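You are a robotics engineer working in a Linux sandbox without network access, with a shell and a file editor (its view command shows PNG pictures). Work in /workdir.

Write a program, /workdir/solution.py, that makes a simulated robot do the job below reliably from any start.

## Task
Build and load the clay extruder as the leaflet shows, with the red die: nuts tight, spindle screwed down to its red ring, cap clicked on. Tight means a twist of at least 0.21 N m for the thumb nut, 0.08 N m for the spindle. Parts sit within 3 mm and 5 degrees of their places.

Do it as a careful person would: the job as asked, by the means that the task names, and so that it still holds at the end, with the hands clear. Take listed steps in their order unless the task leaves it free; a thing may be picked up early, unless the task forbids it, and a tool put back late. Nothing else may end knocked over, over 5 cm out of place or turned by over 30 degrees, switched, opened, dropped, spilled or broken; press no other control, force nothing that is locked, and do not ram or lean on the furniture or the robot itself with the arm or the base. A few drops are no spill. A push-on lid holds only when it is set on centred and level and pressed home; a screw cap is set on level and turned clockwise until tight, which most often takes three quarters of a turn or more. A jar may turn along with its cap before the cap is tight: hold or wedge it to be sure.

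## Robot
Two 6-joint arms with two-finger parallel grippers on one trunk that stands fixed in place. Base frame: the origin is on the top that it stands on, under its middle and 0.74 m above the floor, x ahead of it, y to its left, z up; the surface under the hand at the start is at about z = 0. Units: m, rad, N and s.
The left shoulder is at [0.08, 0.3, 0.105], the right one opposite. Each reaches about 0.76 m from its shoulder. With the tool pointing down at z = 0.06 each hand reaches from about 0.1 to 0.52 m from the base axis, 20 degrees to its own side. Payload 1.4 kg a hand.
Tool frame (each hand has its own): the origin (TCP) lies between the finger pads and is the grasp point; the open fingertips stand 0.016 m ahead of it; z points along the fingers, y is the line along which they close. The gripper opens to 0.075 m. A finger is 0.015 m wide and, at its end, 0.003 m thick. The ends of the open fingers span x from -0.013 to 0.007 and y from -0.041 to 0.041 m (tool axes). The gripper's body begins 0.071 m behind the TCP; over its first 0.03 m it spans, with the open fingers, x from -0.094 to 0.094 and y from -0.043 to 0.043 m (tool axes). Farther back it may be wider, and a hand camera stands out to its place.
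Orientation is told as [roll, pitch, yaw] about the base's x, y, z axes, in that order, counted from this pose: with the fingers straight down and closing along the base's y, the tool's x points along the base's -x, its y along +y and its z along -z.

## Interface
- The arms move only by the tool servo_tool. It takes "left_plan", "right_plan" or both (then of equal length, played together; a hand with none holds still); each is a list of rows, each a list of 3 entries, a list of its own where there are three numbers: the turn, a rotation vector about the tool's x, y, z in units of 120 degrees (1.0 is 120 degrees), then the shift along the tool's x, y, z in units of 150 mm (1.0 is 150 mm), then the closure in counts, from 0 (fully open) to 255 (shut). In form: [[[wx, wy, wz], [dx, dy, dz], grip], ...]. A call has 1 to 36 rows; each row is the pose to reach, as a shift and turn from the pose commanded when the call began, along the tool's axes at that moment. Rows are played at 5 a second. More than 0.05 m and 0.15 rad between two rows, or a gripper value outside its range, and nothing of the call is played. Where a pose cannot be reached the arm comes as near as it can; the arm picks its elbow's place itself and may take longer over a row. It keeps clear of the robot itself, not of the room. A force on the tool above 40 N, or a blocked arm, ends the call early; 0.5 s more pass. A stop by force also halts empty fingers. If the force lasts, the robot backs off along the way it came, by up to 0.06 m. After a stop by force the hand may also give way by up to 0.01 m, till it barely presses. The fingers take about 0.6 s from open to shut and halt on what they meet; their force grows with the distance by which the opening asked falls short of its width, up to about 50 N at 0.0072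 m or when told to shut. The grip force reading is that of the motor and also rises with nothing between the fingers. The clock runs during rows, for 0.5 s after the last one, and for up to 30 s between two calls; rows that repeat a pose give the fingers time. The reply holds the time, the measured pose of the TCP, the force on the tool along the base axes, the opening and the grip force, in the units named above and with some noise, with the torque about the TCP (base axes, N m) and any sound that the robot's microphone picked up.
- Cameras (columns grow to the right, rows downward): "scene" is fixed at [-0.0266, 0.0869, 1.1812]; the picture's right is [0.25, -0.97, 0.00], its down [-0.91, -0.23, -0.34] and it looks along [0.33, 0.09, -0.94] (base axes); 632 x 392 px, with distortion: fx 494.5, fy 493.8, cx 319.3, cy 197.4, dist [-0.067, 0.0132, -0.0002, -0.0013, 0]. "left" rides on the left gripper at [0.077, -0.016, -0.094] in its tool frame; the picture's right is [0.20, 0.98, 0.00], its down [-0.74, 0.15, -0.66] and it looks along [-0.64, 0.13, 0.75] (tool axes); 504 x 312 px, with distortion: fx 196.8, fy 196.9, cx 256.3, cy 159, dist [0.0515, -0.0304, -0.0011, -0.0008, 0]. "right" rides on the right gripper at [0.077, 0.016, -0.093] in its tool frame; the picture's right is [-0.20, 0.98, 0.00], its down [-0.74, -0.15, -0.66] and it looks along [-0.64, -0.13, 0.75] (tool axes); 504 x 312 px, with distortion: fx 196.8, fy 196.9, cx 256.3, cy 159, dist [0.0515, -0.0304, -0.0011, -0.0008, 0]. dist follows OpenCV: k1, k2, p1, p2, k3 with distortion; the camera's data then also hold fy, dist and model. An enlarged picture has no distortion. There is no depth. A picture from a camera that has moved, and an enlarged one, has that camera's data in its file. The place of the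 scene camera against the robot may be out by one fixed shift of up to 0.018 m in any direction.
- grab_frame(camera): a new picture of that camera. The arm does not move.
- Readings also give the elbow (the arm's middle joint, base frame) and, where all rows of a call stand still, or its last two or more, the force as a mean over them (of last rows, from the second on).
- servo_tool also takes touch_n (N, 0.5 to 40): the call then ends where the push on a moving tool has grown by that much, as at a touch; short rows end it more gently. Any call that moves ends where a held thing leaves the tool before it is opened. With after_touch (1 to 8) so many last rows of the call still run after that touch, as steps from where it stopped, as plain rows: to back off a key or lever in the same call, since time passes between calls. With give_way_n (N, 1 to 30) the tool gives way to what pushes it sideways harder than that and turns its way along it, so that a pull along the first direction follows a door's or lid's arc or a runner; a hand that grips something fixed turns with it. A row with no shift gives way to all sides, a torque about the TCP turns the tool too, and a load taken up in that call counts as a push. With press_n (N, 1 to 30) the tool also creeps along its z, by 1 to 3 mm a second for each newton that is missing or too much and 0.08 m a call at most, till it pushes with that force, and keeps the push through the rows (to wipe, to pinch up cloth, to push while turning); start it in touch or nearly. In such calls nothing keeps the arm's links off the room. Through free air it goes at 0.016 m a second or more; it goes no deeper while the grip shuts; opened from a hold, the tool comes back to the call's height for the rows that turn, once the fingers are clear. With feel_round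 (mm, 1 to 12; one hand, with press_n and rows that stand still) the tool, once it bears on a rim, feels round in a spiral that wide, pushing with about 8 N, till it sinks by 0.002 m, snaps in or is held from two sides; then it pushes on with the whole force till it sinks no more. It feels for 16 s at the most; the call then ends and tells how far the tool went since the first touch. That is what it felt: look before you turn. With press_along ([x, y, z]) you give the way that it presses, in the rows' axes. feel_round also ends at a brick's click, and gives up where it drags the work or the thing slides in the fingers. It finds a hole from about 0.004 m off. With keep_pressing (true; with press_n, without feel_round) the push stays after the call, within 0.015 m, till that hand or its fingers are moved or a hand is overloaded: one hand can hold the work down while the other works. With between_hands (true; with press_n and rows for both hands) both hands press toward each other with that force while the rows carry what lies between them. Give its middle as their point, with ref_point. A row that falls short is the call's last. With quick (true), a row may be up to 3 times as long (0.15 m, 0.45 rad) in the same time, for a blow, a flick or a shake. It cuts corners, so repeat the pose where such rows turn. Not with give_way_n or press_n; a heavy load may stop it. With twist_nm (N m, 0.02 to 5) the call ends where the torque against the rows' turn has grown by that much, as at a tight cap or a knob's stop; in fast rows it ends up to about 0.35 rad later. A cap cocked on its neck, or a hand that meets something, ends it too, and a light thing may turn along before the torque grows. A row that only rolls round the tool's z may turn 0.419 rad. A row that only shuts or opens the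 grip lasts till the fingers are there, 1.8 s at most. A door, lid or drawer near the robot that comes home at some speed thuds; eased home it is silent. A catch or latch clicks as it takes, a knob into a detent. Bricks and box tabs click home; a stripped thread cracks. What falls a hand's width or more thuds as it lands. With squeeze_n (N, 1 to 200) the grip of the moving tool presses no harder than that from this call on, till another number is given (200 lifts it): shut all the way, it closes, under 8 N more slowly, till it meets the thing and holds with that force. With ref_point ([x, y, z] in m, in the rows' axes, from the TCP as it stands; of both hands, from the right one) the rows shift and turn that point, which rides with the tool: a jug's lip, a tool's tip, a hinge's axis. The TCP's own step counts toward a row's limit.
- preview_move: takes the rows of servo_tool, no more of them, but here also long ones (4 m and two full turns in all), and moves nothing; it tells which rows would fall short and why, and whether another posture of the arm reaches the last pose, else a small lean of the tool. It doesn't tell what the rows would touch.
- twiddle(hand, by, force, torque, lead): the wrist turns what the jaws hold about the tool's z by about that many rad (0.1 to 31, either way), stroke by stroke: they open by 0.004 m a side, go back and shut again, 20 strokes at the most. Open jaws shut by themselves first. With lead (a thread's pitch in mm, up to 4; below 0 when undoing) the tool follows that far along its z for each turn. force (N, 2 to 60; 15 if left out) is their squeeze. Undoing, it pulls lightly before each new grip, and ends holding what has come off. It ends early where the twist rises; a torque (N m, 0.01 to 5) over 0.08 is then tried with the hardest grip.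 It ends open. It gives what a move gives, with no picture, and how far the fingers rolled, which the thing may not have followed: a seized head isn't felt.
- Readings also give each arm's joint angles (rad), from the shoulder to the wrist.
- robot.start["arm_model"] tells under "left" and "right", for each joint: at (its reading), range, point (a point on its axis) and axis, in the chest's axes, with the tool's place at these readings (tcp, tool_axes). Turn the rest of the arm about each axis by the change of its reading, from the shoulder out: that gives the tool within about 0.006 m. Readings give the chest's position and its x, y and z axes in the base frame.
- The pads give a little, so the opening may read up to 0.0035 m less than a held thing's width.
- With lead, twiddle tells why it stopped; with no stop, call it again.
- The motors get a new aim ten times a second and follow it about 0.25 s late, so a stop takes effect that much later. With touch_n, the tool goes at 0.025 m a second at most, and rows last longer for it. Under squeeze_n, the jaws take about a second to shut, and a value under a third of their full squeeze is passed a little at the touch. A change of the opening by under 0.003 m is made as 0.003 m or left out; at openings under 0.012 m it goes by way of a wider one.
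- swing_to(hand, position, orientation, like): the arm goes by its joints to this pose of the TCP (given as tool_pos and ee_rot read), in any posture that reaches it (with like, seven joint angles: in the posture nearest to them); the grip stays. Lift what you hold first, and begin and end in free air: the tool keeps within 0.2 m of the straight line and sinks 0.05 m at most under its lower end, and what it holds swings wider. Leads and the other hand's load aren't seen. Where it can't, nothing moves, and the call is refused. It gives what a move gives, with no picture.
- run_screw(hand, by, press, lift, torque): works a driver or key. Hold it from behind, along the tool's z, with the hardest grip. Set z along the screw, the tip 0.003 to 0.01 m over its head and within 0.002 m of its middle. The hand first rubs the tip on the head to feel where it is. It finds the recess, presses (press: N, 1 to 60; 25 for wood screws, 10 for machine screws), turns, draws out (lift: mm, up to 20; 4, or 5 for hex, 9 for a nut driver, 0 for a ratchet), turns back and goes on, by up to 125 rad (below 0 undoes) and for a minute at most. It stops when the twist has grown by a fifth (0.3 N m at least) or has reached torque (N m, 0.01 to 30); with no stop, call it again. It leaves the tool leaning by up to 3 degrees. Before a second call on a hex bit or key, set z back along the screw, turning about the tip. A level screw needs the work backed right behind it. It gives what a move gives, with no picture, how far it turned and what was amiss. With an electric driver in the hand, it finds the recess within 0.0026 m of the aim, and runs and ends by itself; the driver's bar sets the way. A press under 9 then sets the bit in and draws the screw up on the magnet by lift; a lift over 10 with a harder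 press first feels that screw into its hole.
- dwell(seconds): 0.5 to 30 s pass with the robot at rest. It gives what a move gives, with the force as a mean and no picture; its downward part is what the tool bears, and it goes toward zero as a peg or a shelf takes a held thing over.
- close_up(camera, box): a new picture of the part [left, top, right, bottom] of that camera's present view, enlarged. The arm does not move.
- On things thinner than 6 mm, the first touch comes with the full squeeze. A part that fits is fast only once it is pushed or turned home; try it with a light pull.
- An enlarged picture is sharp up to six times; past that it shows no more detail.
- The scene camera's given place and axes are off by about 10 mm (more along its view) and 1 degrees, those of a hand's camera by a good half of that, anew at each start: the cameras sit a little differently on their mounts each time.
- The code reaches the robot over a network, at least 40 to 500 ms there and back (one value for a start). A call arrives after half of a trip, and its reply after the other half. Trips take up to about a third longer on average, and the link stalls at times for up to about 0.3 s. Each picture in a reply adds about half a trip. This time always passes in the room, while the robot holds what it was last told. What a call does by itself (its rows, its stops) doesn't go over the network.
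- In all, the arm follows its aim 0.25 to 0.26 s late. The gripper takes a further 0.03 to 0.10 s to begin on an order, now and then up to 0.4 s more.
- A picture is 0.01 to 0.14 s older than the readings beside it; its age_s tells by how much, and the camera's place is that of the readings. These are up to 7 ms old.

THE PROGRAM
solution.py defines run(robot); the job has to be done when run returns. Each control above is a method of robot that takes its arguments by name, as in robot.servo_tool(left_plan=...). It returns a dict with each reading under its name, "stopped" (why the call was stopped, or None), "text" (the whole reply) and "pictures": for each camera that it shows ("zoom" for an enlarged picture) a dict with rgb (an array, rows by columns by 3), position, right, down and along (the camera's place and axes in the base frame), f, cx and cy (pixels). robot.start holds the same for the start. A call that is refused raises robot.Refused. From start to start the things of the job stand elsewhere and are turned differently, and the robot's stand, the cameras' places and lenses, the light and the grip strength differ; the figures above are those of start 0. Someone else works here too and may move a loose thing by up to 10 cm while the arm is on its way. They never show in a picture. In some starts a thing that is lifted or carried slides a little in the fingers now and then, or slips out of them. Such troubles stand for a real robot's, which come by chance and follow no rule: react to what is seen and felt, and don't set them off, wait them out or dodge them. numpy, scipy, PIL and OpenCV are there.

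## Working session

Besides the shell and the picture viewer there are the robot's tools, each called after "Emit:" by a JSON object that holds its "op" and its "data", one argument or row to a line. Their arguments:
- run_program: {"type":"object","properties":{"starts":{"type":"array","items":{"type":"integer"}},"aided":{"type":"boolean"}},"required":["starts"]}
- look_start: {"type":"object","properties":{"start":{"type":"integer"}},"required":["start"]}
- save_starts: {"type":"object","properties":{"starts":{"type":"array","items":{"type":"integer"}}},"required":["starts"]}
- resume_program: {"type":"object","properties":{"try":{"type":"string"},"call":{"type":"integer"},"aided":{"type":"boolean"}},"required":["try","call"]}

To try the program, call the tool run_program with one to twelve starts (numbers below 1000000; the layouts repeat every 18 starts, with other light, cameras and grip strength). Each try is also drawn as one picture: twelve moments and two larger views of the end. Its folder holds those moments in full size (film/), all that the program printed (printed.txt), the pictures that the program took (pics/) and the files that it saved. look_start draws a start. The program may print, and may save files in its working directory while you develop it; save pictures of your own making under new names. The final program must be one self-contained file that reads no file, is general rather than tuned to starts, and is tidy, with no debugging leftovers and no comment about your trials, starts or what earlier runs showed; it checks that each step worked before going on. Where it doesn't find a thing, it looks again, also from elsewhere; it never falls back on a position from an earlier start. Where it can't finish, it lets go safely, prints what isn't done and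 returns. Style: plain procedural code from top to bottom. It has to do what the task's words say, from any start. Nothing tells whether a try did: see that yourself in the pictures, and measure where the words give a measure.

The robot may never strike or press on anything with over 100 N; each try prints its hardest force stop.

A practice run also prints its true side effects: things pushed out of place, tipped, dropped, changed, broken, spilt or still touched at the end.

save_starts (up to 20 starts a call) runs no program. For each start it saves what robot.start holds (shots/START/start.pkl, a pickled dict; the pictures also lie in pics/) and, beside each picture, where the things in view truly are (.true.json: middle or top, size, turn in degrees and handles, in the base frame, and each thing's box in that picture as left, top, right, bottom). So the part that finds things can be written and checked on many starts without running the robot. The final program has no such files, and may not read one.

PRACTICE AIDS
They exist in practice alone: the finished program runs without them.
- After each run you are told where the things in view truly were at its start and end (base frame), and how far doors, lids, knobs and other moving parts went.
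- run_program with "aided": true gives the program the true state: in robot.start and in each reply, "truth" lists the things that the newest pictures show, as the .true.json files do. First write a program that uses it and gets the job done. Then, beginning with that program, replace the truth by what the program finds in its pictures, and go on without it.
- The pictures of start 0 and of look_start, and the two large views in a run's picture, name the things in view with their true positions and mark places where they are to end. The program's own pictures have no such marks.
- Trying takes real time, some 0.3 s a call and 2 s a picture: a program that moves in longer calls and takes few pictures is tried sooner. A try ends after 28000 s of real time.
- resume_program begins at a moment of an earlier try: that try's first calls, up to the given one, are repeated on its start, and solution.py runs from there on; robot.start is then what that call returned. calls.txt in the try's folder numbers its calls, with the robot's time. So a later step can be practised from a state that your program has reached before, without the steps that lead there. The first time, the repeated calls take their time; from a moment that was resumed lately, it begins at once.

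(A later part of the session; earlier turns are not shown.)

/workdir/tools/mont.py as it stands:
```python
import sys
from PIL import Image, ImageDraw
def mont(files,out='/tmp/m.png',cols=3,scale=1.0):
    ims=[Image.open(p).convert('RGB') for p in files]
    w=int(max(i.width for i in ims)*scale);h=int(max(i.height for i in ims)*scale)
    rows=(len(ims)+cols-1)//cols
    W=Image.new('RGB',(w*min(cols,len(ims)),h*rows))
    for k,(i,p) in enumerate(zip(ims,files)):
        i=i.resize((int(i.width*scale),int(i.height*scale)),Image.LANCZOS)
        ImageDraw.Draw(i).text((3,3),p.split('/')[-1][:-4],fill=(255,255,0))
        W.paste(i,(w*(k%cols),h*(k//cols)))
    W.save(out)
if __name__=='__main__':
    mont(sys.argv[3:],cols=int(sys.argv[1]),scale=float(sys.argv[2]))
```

```bash
cd /workdir && cat src/C_job.py; cat dev/harness.py dev/log.py dev/t1.py
```

```text
# ---------------------------------------------------------------- the job

def get_ready(robot):
    """Swings both arms out of the scene camera's way, finds the things and returns the arm nearest to the stand."""
    arms = [new_arm(robot, hand) for hand in ('left', 'right')]
    survey = dict(arms[0])
    for arm in arms:
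        rise(arm, .18)
    for swing in (1.9, 1.2, 0):
        for arm in arms:
            follow(arm, divide(motors(arm), parked(arm, swing)))
        scan(survey, 'scene')
        if not set(missing(survey)) - {'bag', 'block', 'green die', 'yellow die'}:
            break
    stands = [thing for thing in survey['things'] if thing['kind'] == 'stand']
    if not stands:
        raise Setback('the stand is not to be seen')
    stands[0]['pose'] = shift(*stands[0]['pose'][:3, 3]) @ spin(2, wrapped(heading(stands[0]['pose']), np.pi))
    arms.sort(key=lambda arm: norm(arm['foot'][:2, 3] - stands[0]['pose'][:2, 3]))
    follow(arms[1], divide(motors(arms[1]), parked(arms[1])))
    arms[0].update(things=survey['things'], bare=survey['bare'], stand=stands[0])
    return arms[0]


def take_stock(arm):
    """Finds the parts that the scene camera has missed, while the stand is still bare."""
    for kind in GRIPS:
        search(arm, kind, COUNTS[kind])


def confirm(arm, thing, seat, tolerance=.005):
    """Checks by sight that a listed part is at its seat, if need be from a second place.

    The arm's sag is least known in its reach ahead, so the whole stand is moved part of the way to where the part is seen.
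    """
    kind = thing['kind']
    for again in (False, True):
        if again:
            point_camera(arm, apply(seat, [0, 0, height_of(kind)]), .06, .13)
        found = inspect(arm, thing, seat)
        above = found['pose'][2, 3] - seat[2, 3]
        if found['score'] > .65 and -.006 < above < tolerance and found['pose'][2, 2] > np.cos(.09):
            thing['pose'], ahead = seat, np.clip(found['pose'][0, 3] - seat[0, 3], -.004, .004)
            for other in arm['things']:
                if other.get('seated') or other is arm['stand']:
                    other['pose'] = shift(.35 * ahead) @ other['pose']
            return
    if thing is not arm['thread']:
        forget(arm, thing)
    elif found['score'] > .65:
        thing['pose'][2, 3] = thing['end'] + above
    raise Setback(f'the {kind} is not seen at its seat')


def insert(arm, kind, height, guide):
    """Takes a part and lowers it along the stand's middle to this height. Returns its seat and the tool's pose there."""
    seat = stand_of(arm) @ shift(z=height)
    seat = seat @ spin(2, take(arm, kind, seat))
    goal = bring(arm, seat, guide)
    lower(arm, goal)
    return seat, goal


def seat_die(arm):
    seat, _ = insert(arm, 'die', .052, arm['stand'])
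    leave(arm)
    confirm(arm, list_seated(arm, 'die', seat), seat)


def seat_barrel(arm):
    seat, _ = insert(arm, 'barrel', .062, arm['stand'])
    leave(arm)
    confirm(arm, list_seated(arm, 'barrel', seat), seat)


def bore_lightness(arm):
    """How light the barrel's mouth looks against its rim."""
    rings = [apply(stand_of(arm), [(r * np.cos(a), r * np.sin(a), .147) for a in ALL_ROUND]) for r in (.019, .026)]
    view = look(arm, arm['hand'], rings[1], .01) or look(arm, arm['hand'])
    bore, rim = np.median(sample(view['smooth'], pixels(view, np.array(rings))).mean(-1), 1)
    return bore / rim


def load_slug(arm):
    insert(arm, 'slug', .134, arm['stand'])
    leave(arm)
    if bore_lightness(arm) > .8:
        raise Setback('the slug has not gone down the barrel')
    list_seated(arm, 'slug', stand_of(arm) @ shift(z=.068 + .03 * len(seated(arm, 'slug'))))


def seat_piston(arm):
    seat, _ = insert(arm, 'piston', .128, arm['stand'])
    leave(arm)
    if bore_lightness(arm) < .8:
        raise Setback('the piston is not level with the mouth of the barrel')
    list_seated(arm, 'piston', seat)


def seat_crosshead(arm):
    """The wrist cannot hold it level that high, so it is started on the studs with a lean and slides down when let go."""
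    stand = stand_of(arm)
    yaw = take(arm, 'crosshead', stand @ shift(z=.19) @ spin(1, -.22) @ spin(2, np.pi / 2))
    held = arm['held']['pose']
    tool = leaned(arm, stand @ shift(z=.199) @ spin(2, np.pi / 2 + yaw) @ inverse(held), held[:3, 3])
    lower(arm, bring(arm, shift(z=-FREE['crosshead'][0]) @ tool @ held, arm['stand']))
    leave(arm)
    seat = stand @ shift(z=.167) @ spin(2, np.pi / 2)
    confirm(arm, list_seated(arm, 'crosshead', seat), seat, .008)


def screw_in(arm, kind, seat):
    """Screws a part of this kind down to the seat; one that is already on its thread is gripped again there."""
    if not arm['thread']:
        start_thread(arm, kind, seat, seated(arm, 'crosshead')[0] if kind == 'spindle' else None)
    screw_down(arm, arm['thread'])


def fasten_nut(arm):
    first = all(nut is arm['thread'] for nut in seated(arm, 'nut'))
    seat = stand_of(arm) @ shift(0, POST if first else -POST, .181)
    screw_in(arm, 'nut', seat)
    leave(arm)
    confirm(arm, arm['thread'], seat, .003)
    arm['thread'] = None


def ring_height(arm):
    """How far above the crosshead the spindle's red ring ends."""
    crosshead = seated(arm, 'crosshead')[0]
    top = apply(crosshead['pose'], [0, 0, .014])
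    top = top + seen_shift(arm, crosshead, top)[0]
    view = look(arm, arm['hand'], [top], .025) or look(arm, arm['hand'])
    facing, heights = (view['pose'][:3, 3] - top) * [1, 1, 0], np.arange(-.004, .022, .00025)
    tints = sample(view['tint'], pixels(view, top + .006 * facing / norm(facing) + heights[:, None] * [0, 0, 1])[None])[0]
    return heights[tints[:, 0] > TINTS['red'][0] / 2].max(initial=-np.inf)


def fasten_spindle(arm):
    seat = stand_of(arm) @ shift(z=.1655)
    screw_in(arm, 'spindle', seat)
    ring = ring_height(arm)
    if not -.002 < ring < .0068:
        arm['thread']['pose'][2, 3] = arm['thread']['end'] + max(ring - .0025, 0)
        raise Setback('the red ring of the spindle is not at the crosshead')
    leave(arm)
    arm['thread'] = None


def seat_handle(arm):
    seat, _ = insert(arm, 'handle', .2385, seated(arm, 'crosshead')[0])
    leave(arm)
    confirm(arm, list_seated(arm, 'handle', seat), seat)


def square_handle(arm):
    """Turns the handle in line with the crosshead: the open fingertips push its wings until both touch."""
    handle, square = seated(arm, 'handle')[0], stand_of(arm) @ shift(z=.2385) @ spin(2, np.pi / 2)
    fingertips = spin(1, -.63) @ DOWNWARD @ shift(.006, 0, -.016)
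    back, near, touch = [stand_of(arm) @ shift(x, 0, .2435) @ fingertips for x in (-.06, -.02, -.0045)]
    travel(arm, joints_for(arm, back))
    set_gap(arm, .055)
    settle(arm, back, .0015)
    glide(arm, near, .004)
    glide(arm, touch, .002)
    settle(arm, touch, tries=2)
    glide(arm, near)
    glide(arm, shift(z=.02) @ back)
    found, handle['pose'] = inspect(arm, handle, square), square
    if found['score'] < .5 or abs(wrapped(heading(found['pose']) - heading(square), np.pi)) > .07:
        raise Setback('the handle is not in line with the crosshead')


def click_cap(arm):
    seat, goal = insert(arm, 'cap', .258, seated(arm, 'crosshead')[0])
    arm['heard'] = ''
    for push in (8, 13, 18, 24, 30, 34):
        follow(arm, aims_for(arm, [goal]), push=push)
        if 'snap' in arm['heard'] or 'click' in arm['heard']:
            break
    else:
        follow(arm, aims_for(arm, [goal]), push=-5)
        if tool_now(arm)[2, 3] > goal[2, 3] + .005:
            raise Setback('the cap does not click on')
    glide(arm, goal)
    leave(arm)
    confirm(arm, list_seated(arm, 'cap', seat), shift(z=-.001) @ seat)


def recover(arm):
    """Frees the hand after a setback, and looks where a part that it has lost may have fallen."""
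    held = arm['held']
    if held and arm['thread']:
        leave(arm)
    elif held and is_holding(arm):
        if norm((tool_now(arm) - stand_of(arm))[:2, 3]) < .08:
            rise(arm, FREE[held['kind']][1])
        put_aside(arm)
    elif held:
        arm['held'] = None
        call(arm, 'dwell', seconds=2)
        overlook(arm, tool_now(arm)[:3, 3])


def attempt(arm, step, tries=6):
    """Carries out a step, again after each setback. Returns whether it worked."""
    arm['barred'] = []
    for number in range(tries):
        try:
            if number:
                recover(arm)
            step(arm)
            return True
        except Setback as setback:
            print(f'Setback: {setback}.')
    return False


STEPS = (('the calibration', calibrate), ('the search for all parts', take_stock), ('the red die', seat_die),
         ('the barrel', seat_barrel), ('the first slug', load_slug), ('the second slug', load_slug),
         ('the piston', seat_piston), ('the crosshead', seat_crosshead), ('the first nut', fasten_nut),
         ('the second nut', fasten_nut), ('the spindle', fasten_spindle), ('the handle', seat_handle),
         ('the turn of the handle', square_handle), ('the cap', click_cap))


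def stand_back(arm):
    recover(arm)
    travel(arm, parked(arm, 1.2))


def open_hand(arm):
    set_gap(arm, .075)


def run(robot):
    try:
        arm = get_ready(robot)
    except Setback as setback:
        print(f'Nothing is done: {setback}.')
        return
    undone = [name for name, _ in STEPS]
    for name, step in STEPS:
        if attempt(arm, step):
            undone.remove(name)
        elif step not in (take_stock, square_handle):
            break
    if not attempt(arm, stand_back, 2):
        attempt(arm, open_hand, 1)
    print('Not done: ' + ', '.join(undone) + '.' if undone else 'The extruder is built and loaded.')
import pickle,time,os,traceback
np.set_printoptions(precision=1,suppress=True,linewidth=200)
def save(arm,name):
    call(arm,'dwell',seconds=.5)
    pickle.dump({k:v for k,v in arm.items() if k!='robot'},open(f'state_{name}.pkl','wb'));print('== saved',name,'t',arm['reply']['time'])
def load(robot,path):
    arm=pickle.load(open('/workdir/runs/'+path,'rb'));arm.update(robot=robot,reply=robot.start);arm.setdefault('stiction',STICTION);return arm
def mm(T): return (T[:3,3]*1e3).round(1)
def off(T,G): return np.r_[(T-G)[:3,3]*1e3,np.degrees(rotvec(T@inverse(G)))].round(1)
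ARMS=[]
_new_arm=new_arm
def new_arm(*a):
    ARMS.append(_new_arm(*a));return ARMS[-1]
_load=load
def load(*a):
    ARMS.append(_load(*a));return ARMS[-1]
def guarded(f):
    def run(robot):
        try: f(robot)
        except Exception:
            print(''.join(traceback.format_exc().splitlines(True)[-9:]))
            for arm in ARMS:
                if 'stand' in arm: pickle.dump({k:v for k,v in arm.items() if k!='robot'},open('state_crash.pkl','wb'))
    return run
import builtins
def print(*a,**k):
    with open('log.txt','a') as f: builtins.print(*a,**k,file=f)
def _wrap(name,after):
    old=globals()[name]
    def new(*a,**k):
        t=a[0]['reply']['time'];r=old(*a,**k);after(r,t,*a,**k);return r
    globals()[name]=new
def _truth(arm,kind,cam=None):
    names=dict(die='strap die',barrel='extruder barrel',slug='clay slug',handle='wing handle',nut='thumb nut',cap='lock cap')
    return [(t['centre'],t['yaw'],t['tilt']) for t in LAST.get('truth',[]) if t['name']==names.get(kind,kind)]
LAST={};FITS=[]
_look=look
def look(arm,camera,*a,**k):
    r=arm['robot'];old=r.close_up
    class P:
        def close_up(s,**k):
            z=old(**k);LAST.clear();LAST.update(z);return z
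    v=_look(dict(arm,robot=P()),camera,*a,**k);LAST['view']=v;return v
def _pic(f,tag):
    v=LAST['view'];im=np.ascontiguousarray(v['smooth'].astype(np.uint8))
    if 'points' in f:
        for p,g in zip(pixels(v,apply(f['pose'],f['points'])),f['good']): cv2.circle(im,tuple(int(round(x)) for x in p),1,(0,255,0) if g else (255,0,255),-1)
    cv2.imwrite('fit_%03d_%s.png'%(len(FITS),tag),im[:,:,::-1]);FITS.append(1)
def _mh(f,t,arm):
    h=arm['held'];P=h['pose'];c=apply(P,[0,0,GRIPS[h['kind']][1]/1000])*1e3
    print('  held %.0f'%t,h['kind'],'gap %.1f'%(reading(arm,'finger_gap')*1e3),'fit %.2f/%d'%(f['score'],f['count']),c,'lean %.1f side %.1f'%(np.degrees(np.arctan2(-P[0,2],-P[2,2])),np.degrees(P[1,2])),_truth(arm,h['kind'])[:1] or '');_pic(f,h['kind'])
_wrap('measure_held',_mh)
def _ss(r,t,arm,guide,point): print('  guide',guide['kind'],r[0]*1e3,'%.2f/%d'%(r[1]['score'],r[1]['count']));_pic(r[1],'guide')
_wrap('seen_shift',_ss)
_wrap('grasp',lambda r,t,arm,th,g:print('  grasp %.0f'%t,th['kind'],r,'lean %.0f'%np.degrees(np.arccos(-g[2,2])),mm(th['pose']),'at %.0f yaw %.0f'%(1e3*apply(g,[0,0,.011])[0],np.degrees(np.arctan2(-g[0,1],g[1,1]))),'FAINT'*bool(th.get('faint')),'gap %.1f'%(reading(arm,'finger_gap')*1e3)))
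_wrap('lay_down',lambda r,t,arm,g:print('  laid',mm(g)))
_wrap('check',lambda r,t,arm,th,*d:r or print('  not seen',th['kind'],'kept' if any(x is th for x in arm['things']) else 'FORGOTTEN'))
_lower=lower
def lower(arm,goal):
    global glide
    old=glide;out=[]
    def glide(a,g,*p,**k):
        out.append('%s'%off(tool_now(a),goal)[:3]);r=old(a,g,*p,**k);out.append('>%.0f'%((g-goal)[2,3]*1e3)+(' '+r if r else ''));return r
    try: return _lower(arm,goal)
    finally:
        glide=old;sg=(goal@arm['held']['pose']-goal@mount_of(arm))[:3,3] if arm['held'] else [1,0]
        print('  lower',arm['held'] and arm['held']['kind'],'n=%d'%sum(o.startswith('>%.0f'%(FREE[arm['held']['kind']][0]*1e3)) for o in out),'sight',apply(spin(2,-np.arctan2(sg[1],sg[0])),off(tool_now(arm),goal)[:3]),' '.join(out[2:40]),off(tool_now(arm),goal),reading(arm,'wrist_force'))
def _in(f,t,arm,thing,seat): kind=thing['kind'];print('  inspect',kind,off(f['pose'],seat),'%.2f/%d'%(f['score'],f['count']),_truth(arm,kind));_pic(f,'in_'+kind)
_wrap('inspect',_in)
_wrap('bore_lightness',lambda r,t,arm:print('  bore %.2f'%r))
def _st(r,t,arm,thread):
    print('%.0f%s'%(np.degrees(r[0]),'' if not r[1] else '!' if 'torque' in r[1] else '~' if 'left the' in r[1] else r[1]),end=' ')
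    if 'truth' in arm['robot'].start:
        tq=reading(arm,'torque');look(arm,arm['hand'])
        T=sorted(_truth(arm,thread['kind']),key=lambda x:norm(np.array(x[0])-thread['pose'][:3,3]))[:1]
        with open('strokes.txt','a') as f: builtins.print(thread['kind'],'%.0f'%np.degrees(r[0]),(r[1] or '')[-90:].replace(' ','_') or '-',tq[2],*(T[0] if T else ['none']),file=f)
_wrap('stroke',_st)
_wrap('is_tight',lambda r,t,arm,th:print('[%s %.2f %.0f]'%(r,reading(arm,'torque')[2],np.degrees(th['yaws'][0]-heading(tool_now(arm)@inverse(th['grip'])))),end=' '))
_measure=measure
def measure(arm,camera,kind,guess,doubt,listed=None):
    r=_measure(arm,camera,kind,guess,doubt,listed)
    if listed:
        with open('checks.txt','a') as f: builtins.print('%.0f'%arm['reply']['time'],kind.replace(' ','_'),doubt,'%.2f'%r[1],*off(r[0],guess)[:3],file=f)
        if r[1]<.3 and LAST.get('view'):
            p,n,_=outline(LAST['view'],SHAPES[kind],r[0],[]);_pic(dict(pose=r[0],points=p,good=np.ones(len(p))),'check_%s_%02d'%(kind[:5],100*r[1]))
    return r
_wrap('ring_height',lambda r,t,arm:print('  ring %.1f'%(r*1e3),_truth(arm,'spindle')))
_call=call
def call(arm,control,**k):
    r=_call(arm,control,**k)
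    if r.get('heard'): print('  HEARD',r['heard'],r['time'])
    if r.get('stopped') and 'twist_nm' not in k: print('  STOP',r['stopped'][:70],r['time'])
    return r
_follow=follow
def follow(arm,path,*a,**k):
    q0=motors(arm);t=arm['reply']['time'];r=_follow(arm,path,*a,**k)
    with open('moves.pkl','ab') as f: pickle.dump(dict(q0=q0,path=np.array(path),q1=motors(arm),aim=arm['aim'],held=arm['held'] and arm['held']['kind'],hand=arm['hand'],t=t,t1=arm['reply']['time'],k=k,r=r),f)
    return r

_attempt=attempt
def attempt(arm,step,*a):
    def logged(arm):
        try: return step(arm)
        except Setback:
            print('  at',' < '.join(f.name for f in traceback.extract_tb(sys.exc_info()[2])[:0:-1] if f.name!='new'),'t',arm['reply']['time']);raise
    print('#',step.__name__,arm['reply']['time']);r=_attempt(arm,logged,*a)
    N.append(1);pickle.dump({k:v for k,v in arm.items() if k!='robot'},open('state_%02d.pkl'%len(N),'wb'));return r
N=[]
import sys
run=guarded(run)
```

```bash
cd /workdir && ls runs | tail -15; cat tools/show.sh; cat tools/pt.py; cat tools/dv.py 2>/dev/null || cat dv.py; head -c 3500 runs/051_start21/log.txt; echo; cat runs/051_start21/printed.txt | head -30
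```

```text
050_start29
050_start32
050_start35
051_start21
051_start23
051_start30
051_start31
051_start33
051_start34
051_start36
051_start37
051_start40
051_start46
051_start47
051_start53
#!/bin/bash
# usage: show.sh N  -> condensed logs of the last batch
cd /workdir; n=$(ls -d runs/* | tail -1 | cut -c6-8)
for d in runs/${1:-$n}_*; do echo "=== $d $(tail -1 $d/calls.txt)"; grep -v "^  held\|^  guide\|^  lower\|kept$\|^  bore\|~~~\|^  inspect.* 0\.[789]./\|^  inspect.* 1\.00/\|grasp.*True" $d/log.txt | sed -E 's/(([0-9]+) )(\2 ){3,}/\2.. /g' | cut -c1-${2:-200} | awk '/^#/{printf "%s ",$0;n=1;next}{if(n)print "";n=0;print}'; done
# pics of a run between two times: pt.py RUN t0 t1 [cols scale]
import sys,glob,re,subprocess
run,t0,t1=sys.argv[1],float(sys.argv[2]),float(sys.argv[3])
C=[l.split() for l in open(f'runs/{run}/calls.txt')]
P=sorted(glob.glob(f'runs/{run}/pics/*_zoom.png'),key=lambda f:int(re.search(r'/(\d+)_',f.split('pics')[1])[1]))
Z=[c for c in C if c[3]=='close_up']
print(len(P),len(Z))
F=[p for p,c in zip(P,Z) if t0<=float(c[1])<=t1];print([(c[0],c[1],p.split('/')[-1][:-9]) for p,c in zip(P,Z) if t0<=float(c[1])<=t1])
subprocess.run(['python3','tools/mont.py',*(sys.argv[4:6] or ['4','.8']),*F])
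import sys,json,glob,pickle,time;sys.path.insert(0,'/workdir')
from lib import *
np.set_printoptions(precision=2,suppress=True,linewidth=190)
def draw(view,fits,scale=2,text=''):
    im=cv2.resize(view['smooth'].astype(np.uint8),None,fx=scale,fy=scale,interpolation=cv2.INTER_CUBIC)
    for f in fits:
        if 'points' not in f: continue
        for p,g in zip(pixels(view,apply(f['pose'],f['points'])),f['good']):
            cv2.circle(im,tuple(int(round((x+.5)*scale-.5)) for x in p),1,(0,255,0) if g else (255,0,255),-1)
    cv2.putText(im,text+' '+' '.join('%.2f/%d'%(f['score'],f['count']) for f in fits),(4,16),cv2.FONT_HERSHEY_SIMPLEX,.5,(255,255,0),1)
    return im
def sheet(ims,cols=3,out='/tmp/m.png'):
    h=max(i.shape[0] for i in ims);w=max(i.shape[1] for i in ims)
    W=np.zeros((h*((len(ims)+cols-1)//cols),w*min(cols,len(ims)),3),np.uint8)
    for k,i in enumerate(ims): W[h*(k//cols):,w*(k%cols):][:i.shape[0],:i.shape[1]]=i
    cv2.imwrite(out,W[:,:,::-1])
def loadpic(f):
    p=json.load(open(f[:-4]+'.json'));p['rgb']=cv2.imread(f)[:,:,::-1];return p
NAME={'strap die':'die','extruder barrel':'barrel','clay slug':'slug','piston':'piston','crosshead':'crosshead','wing handle':'handle','thumb nut':'nut','spindle':'spindle','lock cap':'cap','coil die':'green die','star die':'yellow die','spindle block':'block','bagged clay':'bag'}
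def truth(s):
    T={}
    for f in glob.glob(f'/workdir/shots/{s%18}/pics/*.true.json'):
        for t in json.load(open(f))['things']: T[(t['name'],tuple(t['centre']))]=t
    T=list(T.values());y=[t for t in T if t['name']=='spindle block'][0]['centre'][1]+.2
    out=[('stand',shift(.36,y))]
    for t in T:
        k=NAME.get(t['name'],t['name']);a=np.radians(t['yaw'])+(np.pi/2 if k in('spindle','die') else 0)
        out.append((k,shift(*t['centre'][:2])@spin(2,a)@LYING.get(k,np.eye(4))))
    return out
def state(p): return pickle.load(open('/workdir/runs/'+p,'rb'))
def off(T,G): return np.r_[(T-G)[:3,3]*1e3,np.degrees(rotvec(T@inverse(G)))].round(1)
# calibrate 46.0
# take_stock 149.7
# seat_die 149.7
  held 176 die gap 44.0 fit 0.96/161 [-1.2  0.4 14.3] lean -11.5 side 0.0 
  grasp 162 die True lean 10 [174.6 -72.2   1.6] at 0 yaw -0  gap 44.0
  held 196 die gap 44.0 fit 0.92/145 [-1.2  0.3 13.9] lean -10.7 side -0.0 
  held 199 die gap 44.0 fit 0.95/157 [-1.   0.4 13.6] lean -10.3 side -0.2 
  guide stand [-0.9  0.5  1.1] 0.73/238
  lower die n=1 sight [-0.2 -0.5 -0.1] [-0.3 -0.3  6. ] >-2 [-0.3 -0.5 -0.1  0.   0.1 -0.2] [ 1.  -0.3  2.5]
  inspect die [-1.3  0.2  1.6 -0.6  1.3 -0. ] 1.00/139 []
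# seat_barrel 223.2
  not seen green die kept
  held 244 barrel gap 56.4 fit 0.78/111 [-2.9  0.  13.7] lean 32.9 side 0.1 
  grasp 230 barrel True lean 32 [363.9  49.3  -0.7] at -1 yaw 45  gap 56.4
  STOP stopped in row 5 (right hand): the held thing left the tool; the comma 248.2
  at travel < bring < insert < seat_barrel t 249.2
Setback: the arm was stopped on its way (stopped in row 5 (right hand): the held thing left the tool; the commanded pose is now the measured one).
  not seen yellow die kept
  not seen green die kept
  not seen crosshead kept
  not seen slug kept
  not seen slug kept
  at search < take < insert < seat_barrel t 373.7
Setback: the barrel is not to be found.
  not seen green die kept
  not seen crosshead kept
  not seen nut kept
  not seen slug kept
  not seen slug kept
  at search < take < insert < seat_barrel t 488.6
Setback: the barrel is not to be found.
  not seen green die kept
  not seen crosshead kept
  not seen slug kept
  not seen slug kept
  at search < take < insert < seat_barrel t 604.2
Setback: the barrel is not to be found.
  not seen green die kept
  not seen crosshead kept
  not seen slug kept
  not seen slug kept
  at search < take < insert < seat_barrel t 715.8
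Setback: the barrel is not to be found.
  not seen green die kept
  not seen crosshead kept
  not seen slug kept
  not seen slug kept
  at search < take < insert < seat_barrel t 832.7
Setback: the barrel is not to be found.
# stand_back 832.7
Not done: the barrel, the first slug, the second slug, the piston, the crosshead, the first nut, the second nut, the spindle, the handle, the turn of the handle, the cap.
```

```bash
cd /workdir && head -c 2500 runs/051_start40/log.txt; echo ------; tail -c 3000 runs/051_start46/log.txt | cut -c1-220
```

```text
# calibrate 21.4
# take_stock 163.8
# seat_die 163.8
  not seen slug kept
  held 199 die gap 44.0 fit 0.93/161 [-4.5  0.1 16. ] lean 12.4 side -0.1 
  grasp 174 die True lean 12 [ 257.  -289.3    1.1] at -0 yaw -30  gap 44.0
  laid [ 308.3 -521.6   26.2]
  not seen handle kept
  held 245 die gap 44.0 fit 0.96/171 [ 1.8  0.3 15.1] lean -10.8 side 0.4 
  grasp 222 die True lean 10 [ 301.8 -526.     0.2] at 0 yaw -0  gap 44.0
  STOP stopped in row 6 (right hand): the held thing left the tool; the comma 266.7
  at travel < bring < insert < seat_die t 267.8
Setback: the arm was stopped on its way (stopped in row 6 (right hand): the held thing left the tool; the commanded pose is now the measured one).
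  not seen slug kept
  not seen handle kept
  not seen slug kept
  grasp 288 die False lean 0 [ 281.6 -443.     3. ] at 0 yaw -45  gap 52.2
  not seen slug kept
  grasp 305 die False lean 10 [ 271.2 -446.7    0.9] at -0 yaw 180  gap 52.2
  not seen slug kept
  grasp 322 die False lean 0 [ 281.4 -442.6    3. ] at 0 yaw -45  gap 52.2
  not seen slug kept
  grasp 339 die False lean 6 [ 283.3 -442.4    3. ] at -0 yaw -45  gap 52.2
  not seen slug kept
  grasp 356 die False lean 0 [ 281.5 -442.9    3. ] at 0 yaw -45  gap 52.2
  not seen slug kept
  grasp 372 die False lean 6 [ 283.6 -442.     3. ] at -0 yaw -45  gap 52.2
  not seen slug kept
  grasp 390 die False lean 10 [ 271.2 -447.1    0.3] at -0 yaw 180  gap 52.2
  not seen slug kept
  grasp 406 die False lean 0 [ 280.9 -442.8    3. ] at 0 yaw -45  gap 52.2
  at take < insert < seat_die t 416.4
Setback: the die could not be taken.
  not seen slug kept
  grasp 422 die False lean 6 [ 283.4 -441.7    3. ] at -0 yaw -45  gap 52.2
  not seen slug kept
  grasp 439 die False lean 10 [ 271.1 -447.2    0.4] at -0 yaw 180  gap 52.2
  not seen slug kept
  grasp 455 die False lean 0 [ 276.1 -444.1    3. ] at 0 yaw -45  gap 52.2
  not seen slug kept
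  grasp 472 die False lean 6 [ 283.  -442.7    3. ] at -0 yaw -45  gap 52.2
  not seen slug kept
  grasp 489 die False lean 10 [ 271.6 -447.3    1.5] at -0 yaw 180  gap 52.2
  not seen slug kept
  grasp 505 die False lean 10 [ 271.7 -446.8    1.2] at -0 yaw 180  gap 52.2
  not seen slug kept
  grasp 520 die False lean 0 [ 281.5 -442.6    3. ] at 0 yaw -45  gap 52.2
  not seen slug kept
  grasp 537 die False lean 10 [ 271.7 -446.4    0.6] at -0 yaw 180  gap 52.2
  at take < insert < seat_die t 546.8
Setback: the die could not be taken.
  not seen slug kept
  grasp 553 die False lean ------
5 -0.7  0.7] 0.59/114
  lower piston n=1 sight [-0.6 -0.  -0.4] [-0.4 -0.1 22.2] >14 [ 0.  -0.3 12.9] >6 [0.  0.3 3.7] >-2 [-0.6 -0.1 -0.4 -0.1 -0.  -0.2] [1.3 0.9 2.1]
  bore 1.23
# seat_crosshead 441.4
  held 463 crosshead gap 31.7 fit 0.96/181 [-0.7  0.  12.5] lean 15.8 side 0.2 
  grasp 448 crosshead True lean 16 [ 175.5 -503.4   -0.1] at 0 yaw 180  gap 31.7
  held 472 crosshead gap 31.7 fit 0.97/174 [-0.   0.1 14.7] lean 14.5 side 0.4 
  held 474 crosshead gap 31.7 fit 0.97/179 [-0.   0.2 14.6] lean 14.4 side 0.7 
  guide stand [0.1 0.9 0.1] 0.98/49
  lower crosshead n=1 sight [ 0.2 -1.4 -2.5] [-0.   0.1  8.2] >4 [1.1 0.5 4.2] >-2 [ 1.4 -0.1 -2.5 -0.2  0.3 -0.1] [ 0.4  0.4 -1. ]
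  inspect crosshead [ 1.9  1.4 -1.7  1.6 -4.7  0. ] 0.99/92 []
# fasten_nut 484.0
  not seen nut kept
  held 509 nut gap 28.1 fit 0.86/121 [ 0.1  0.2 12.7] lean 30.9 side -0.3 
  grasp 492 nut True lean 30 [ 355.1 -534.5    0. ] at -0 yaw -45  gap 28.1
  held 517 nut gap 28.1 fit 0.87/125 [-0.2  0.2 13.2] lean 30.4 side -0.2 
  held 519 nut gap 28.1 fit 0.88/120 [-0.2  0.2 13.2] lean 30.4 side -0.2 
  lower nut n=1 sight [ 1.4 -0.1 -0.7] [ 0.2  1.5 10.8] >5 [0.4 1.5 2.2] >-2 [ 0.3  1.4 -0.7  0.2  0.2 -0.2] [0.9 0.9 1. ]
116 116 116 116 116 116 116 115 116 115 116 116 116 115 116 116 115 116 116 49! 47! 4! 57! [True 0.97 7]   inspect nut [ 0.4  0.3 -0.2 -0.6  0.3  0. ] 0.98/106 []
# fasten_nut 894.0
  not seen spindle kept
  held 925 nut gap 28.7 fit 0.93/138 [-1.4  0.2 10.1] lean 29.8 side 0.5 
  grasp 901 nut True lean 30 [ 333.1 -378.3   -0.6] at -0 yaw -15  gap 28.7
  held 930 nut gap 28.7 fit 0.92/132 [-1.3  0.3 10. ] lean 30.0 side 0.6 
  held 932 nut gap 28.7 fit 0.93/136 [-1.3  0.3  9.9] lean 30.0 side 0.6 
  lower nut n=1 sight [ 1.9  0.5 -1. ] [ 1.   0.8 10.6] >5 [0.9 0.6 3.2] >-2 [ 0.5  1.9 -1.   0.3 -0.1  0.3] [-0.2  0.   0.8]
120 120 120 119 119 119 120 119 120 120 120 120 120 120 120 120 119 119 119 86! 120 [True 0.72 0]   inspect nut [ 0.1  0.   0.3 -1.1  0.3  0. ] 0.96/107 []
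# fasten_spindle 1289.7
  not seen handle kept
  held 1312 spindle gap 27.1 fit 0.76/120 [-0.9  0.1  6.2] lean -88.9 side -0.0 
  grasp 1296 spindle True lean 88 [ 284.6 -351.9    4.4] at 5 yaw 180  gap 27.1
  laid [  32.1 -120.    20.5]
  held 1350 spindle gap 27.1 fit 0.83/151 [-0.4 -0.2  6.3] lean 53.7 side -0.4 
  grasp 1332 spindle True lean 52 [  94.8 -122.1    3. ] at 4 yaw -0  gap 27.1
  at travel < bring < start_thread < screw_in < fasten_spindle t 1350.3
Setback: there is no clear way for the arm.
Setback: there is no clear way for the arm.
Setback: there is no clear way for the arm.
Setback: there is no clear way for the arm.
Setback: there is no clear way for the arm.
Setback: there is no clear way for the arm.
# stand_back 1350.3
  at travel < lay_down < put_aside < recover < stand_back t 1350.3
Setback: there is no clear way for the arm.
Setback: there is no clear way for the arm.
# open_hand 1350.3
Not done: the spindle, the handle, the turn of the handle, the cap.
```

```bash
cd /workdir && python3 tools/pt.py 051_start21 240 275 4 .7 && cp /tmp/m.png /tmp/a.png && python3 tools/pt.py 051_start40 262 310 4 .7 && cp /tmp/m.png /tmp/b.png; grep -l "STOP.*left the tool" runs/04[6-9]*/log.txt runs/05*/log.txt | while read f; do echo "== $f"; grep -B1 -A4 "STOP.*left the tool" $f | grep -v "^Setback\|kept$" | cut -c1-140; done
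```

```text
456 456
[('146', '244.2', '175'), ('152', '256.1', '181'), ('153', '256.7', '182'), ('154', '257.4', '183'), ('155', '257.9', '185'), ('156', '258.4', '186'), ('157', '258.9', '187'), ('159', '266.0', '189'), ('160', '266.6', '190'), ('161', '267.1', '191'), ('162', '267.8', '192'), ('163', '268.4', '193'), ('165', '273.9', '196'), ('166', '274.5', '197')]
321 321
[('145', '277.0', '175'), ('146', '277.8', '176'), ('147', '278.7', '177'), ('148', '279.3', '178'), ('149', '280.1', '179'), ('150', '280.9', '180'), ('151', '281.8', '182'), ('152', '282.4', '183'), ('153', '283.2', '184'), ('154', '284.1', '185'), ('157', '288.8', '188'), ('158', '289.6', '189'), ('159', '290.5', '190'), ('160', '291.5', '191'), ('161', '292.4', '192'), ('164', '299.6', '196'), ('167', '305.7', '199'), ('168', '306.6', '200'), ('169', '307.4', '201'), ('170', '308.3', '202'), ('171', '309.3', '203')]
== runs/046_start3/log.txt
# fasten_nut 951.1
  STOP stopped in row 6 (right hand): the held thing left the tool; the comma 973.5
  at measure_held < grasp < take < start_thread < screw_in < fasten_nut t 974.5
  held 1003 nut gap 27.2 fit 0.94/125 [ 0.   0.5 11.7] lean 30.6 side -0.1 
  grasp 987 nut True lean 30 [ 219.  -379.6    0.7] gap 27.2
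== runs/046_start4/log.txt
  STOP stopped in row 6 (right hand): the held thing left the tool; the comma 1034.5
  at measure_held < grasp < take < start_thread < screw_in < fasten_nut t 1035.3
== runs/047_start11/log.txt
  grasp 1283 spindle True lean 60 [125.2  29.9   2.5] at 4 gap 27.0
  STOP stopped in row 7 (left hand): the held thing left the tool; the comman 1307.5
  at travel < bring < start_thread < screw_in < fasten_spindle t 1308.3
  held 1337 spindle gap 27.0 fit 0.69/119 [-0.4  0.3  5.2] lean 62.8 side -0.1 
  grasp 1322 spindle True lean 60 [159.5  61.5   2.5] at 4 gap 27.0
== runs/047_start13/log.txt
  STOP stopped in row 8 (left hand): the held thing left the tool; the comman 910.2
  held 956 nut gap 28.3 fit 0.87/138 [ 5.2 -0.5 11.3] lean 31.7 side 0.6 
  grasp 928 nut True lean 30 [338.6 139.1   0.2] at -0 gap 28.3
  held 963 nut gap 28.3 fit 0.88/141 [ 5.2 -0.5 11.4] lean 31.4 side 0.5 
== runs/047_start16/log.txt
# seat_piston 290.8
  STOP stopped in row 6 (right hand): the held thing left the tool; the comma 310.0
  at measure_held < grasp < take < insert < seat_piston t 310.8
  held 349 piston gap 20.8 fit 0.95/157 [-0.7  0.1 10.4] lean 7.5 side 0.3 
  grasp 336 piston True lean 8 [ 123.6 -179.2   -0.2] at 0 gap 20.8
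--
  grasp 1430 nut True lean 30 [ 369.1 -112.5   -0. ] at -0 gap 27.3
  STOP stopped in row 9 (right hand): the held thing left the tool; the comma 1461.8
  at travel < bring < start_thread < screw_in < fasten_nut t 1462.7
  held 1499 nut gap 28.9 fit 0.90/144 [-2.7 -0.1 10.1] lean 29.7 side -0.1 
== runs/047_start17/log.txt
  STOP stopped in row 8 (left hand): the held thing left the tool; the comman 831.7
  held 873 nut gap 27.2 fit 0.87/100 [-0.7  0.4  9.5] lean -12.4 side 0.0 
  grasp 847 nut True lean 12 [153.  227.6  -0.6] at -0 gap 27.2
== runs/047_start3/log.txt
  grasp 298 slug True lean 12 [ 523.7 -373.8   -0.9] at -0 gap 41.1
  STOP stopped in row 5 (right hand): the held thing left the tool; the comma 326.7
  at travel < bring < insert < load_slug t 327.7
  held 359 slug gap 41.5 fit 0.74/125 [1.4 0.5 7.8] lean 10.5 side 0.2 
  grasp 343 slug True lean 12 [471.4 -55.9  -3. ] at -0 gap 41.5
--
  grasp 996 nut True lean 30 [ 215.6 -383.8    0.2] at -0 gap 27.2
  STOP stopped in row 5 (right hand): the held thing left the tool; the comma 1016.0
  at travel < bring < start_thread < screw_in < fasten_nut t 1017.0
  held 1047 nut gap 28.2 fit 0.87/122 [-0.4  0.3 12.8] lean 30.6 side -0.1 
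  grasp 1029 nut True lean 30 [ 243.6 -427.5    0.1] at -0 gap 28.2
--
  grasp 1515 spindle True lean 60 [  48.2 -518.3    2.6] at 4 gap 27.2
  STOP stopped in row 6 (right hand): the held thing left the tool; the comma 1546.1
  at travel < bring < start_thread < screw_in < fasten_spindle t 1547.2
  held 1588 spindle gap 27.2 fit 0.80/135 [-3.  -0.1  6.5] lean 62.4 side -0.1 
  grasp 1563 spindle True lean 60 [  82.4 -538.5    2.9] at 4 gap 27.2
== runs/048_start16/log.txt
  grasp 286 slug True lean 8 [ 319.5 -455.    -1.2] at 0 yaw -30  gap 41.6
  STOP stopped in row 6 (right hand): the held thing left the tool; the comma 320.9
  at travel < bring < insert < load_slug t 321.7
== runs/050_start26/log.txt
  lower spindle n=1 sight [ 1.  -0.2 -1.8] [1.  0.3 8.2] >-2 [ 0.8  0.7 -1.8  0.2  0.1 -0. ] [ 1.3 -0.8  0.1]
108 7! 108 108 108 108 5! 108 108 108 108 108 108 108 108 108 108 108 108 108 108 108 108 38~ 30~ 36~ 36~   STOP stopped in row 3 (left hand
[False 0.02 21] 49~ [True 0.37 2]   guide crosshead [ 1.1 -0.6 -0.4] 0.91/82
  ring 3.5 []
# seat_handle 1842.0
  held 1867 handle gap 25.8 fit 0.27/29 [-1.2 -0.2 14.7] lean -30.3 side 0.3 
== runs/050_start32/log.txt
  grasp 494 nut True lean 30 [388.4 -21.2   0.3] at -0 yaw -45  gap 28.8
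  STOP stopped in row 8 (left hand): the held thing left the tool; the comman 516.3
  at travel < bring < start_thread < screw_in < fasten_nut t 517.1
== runs/051_start21/log.txt
  grasp 230 barrel True lean 32 [363.9  49.3  -0.7] at -1 yaw 45  gap 56.4
  STOP stopped in row 5 (right hand): the held thing left the tool; the comma 248.2
  at travel < bring < insert < seat_barrel t 249.2
== runs/051_start23/log.txt
  grasp 207 barrel True lean 28 [383.3  44.1  -3. ] at -1 yaw 45  gap 55.6
  STOP stopped in row 5 (right hand): the held thing left the tool; the comma 228.3
  at travel < bring < insert < seat_barrel t 229.1
== runs/051_start34/log.txt
  STOP stopped in row 6 (right hand): the held thing left the tool; the comma 1352.7
  at measure_held < grasp < take < start_thread < screw_in < fasten_spindle t 1353.6
== runs/051_start40/log.txt
  grasp 222 die True lean 10 [ 301.8 -526.     0.2] at 0 yaw -0  gap 44.0
  STOP stopped in row 6 (right hand): the held thing left the tool; the comma 266.7
  at travel < bring < insert < seat_die t 267.8
== runs/051_start46/log.txt
  STOP stopped in row 6 (right hand): the held thing left the tool; the comma 383.8
  at measure_held < grasp < take < insert < seat_piston t 384.8
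```

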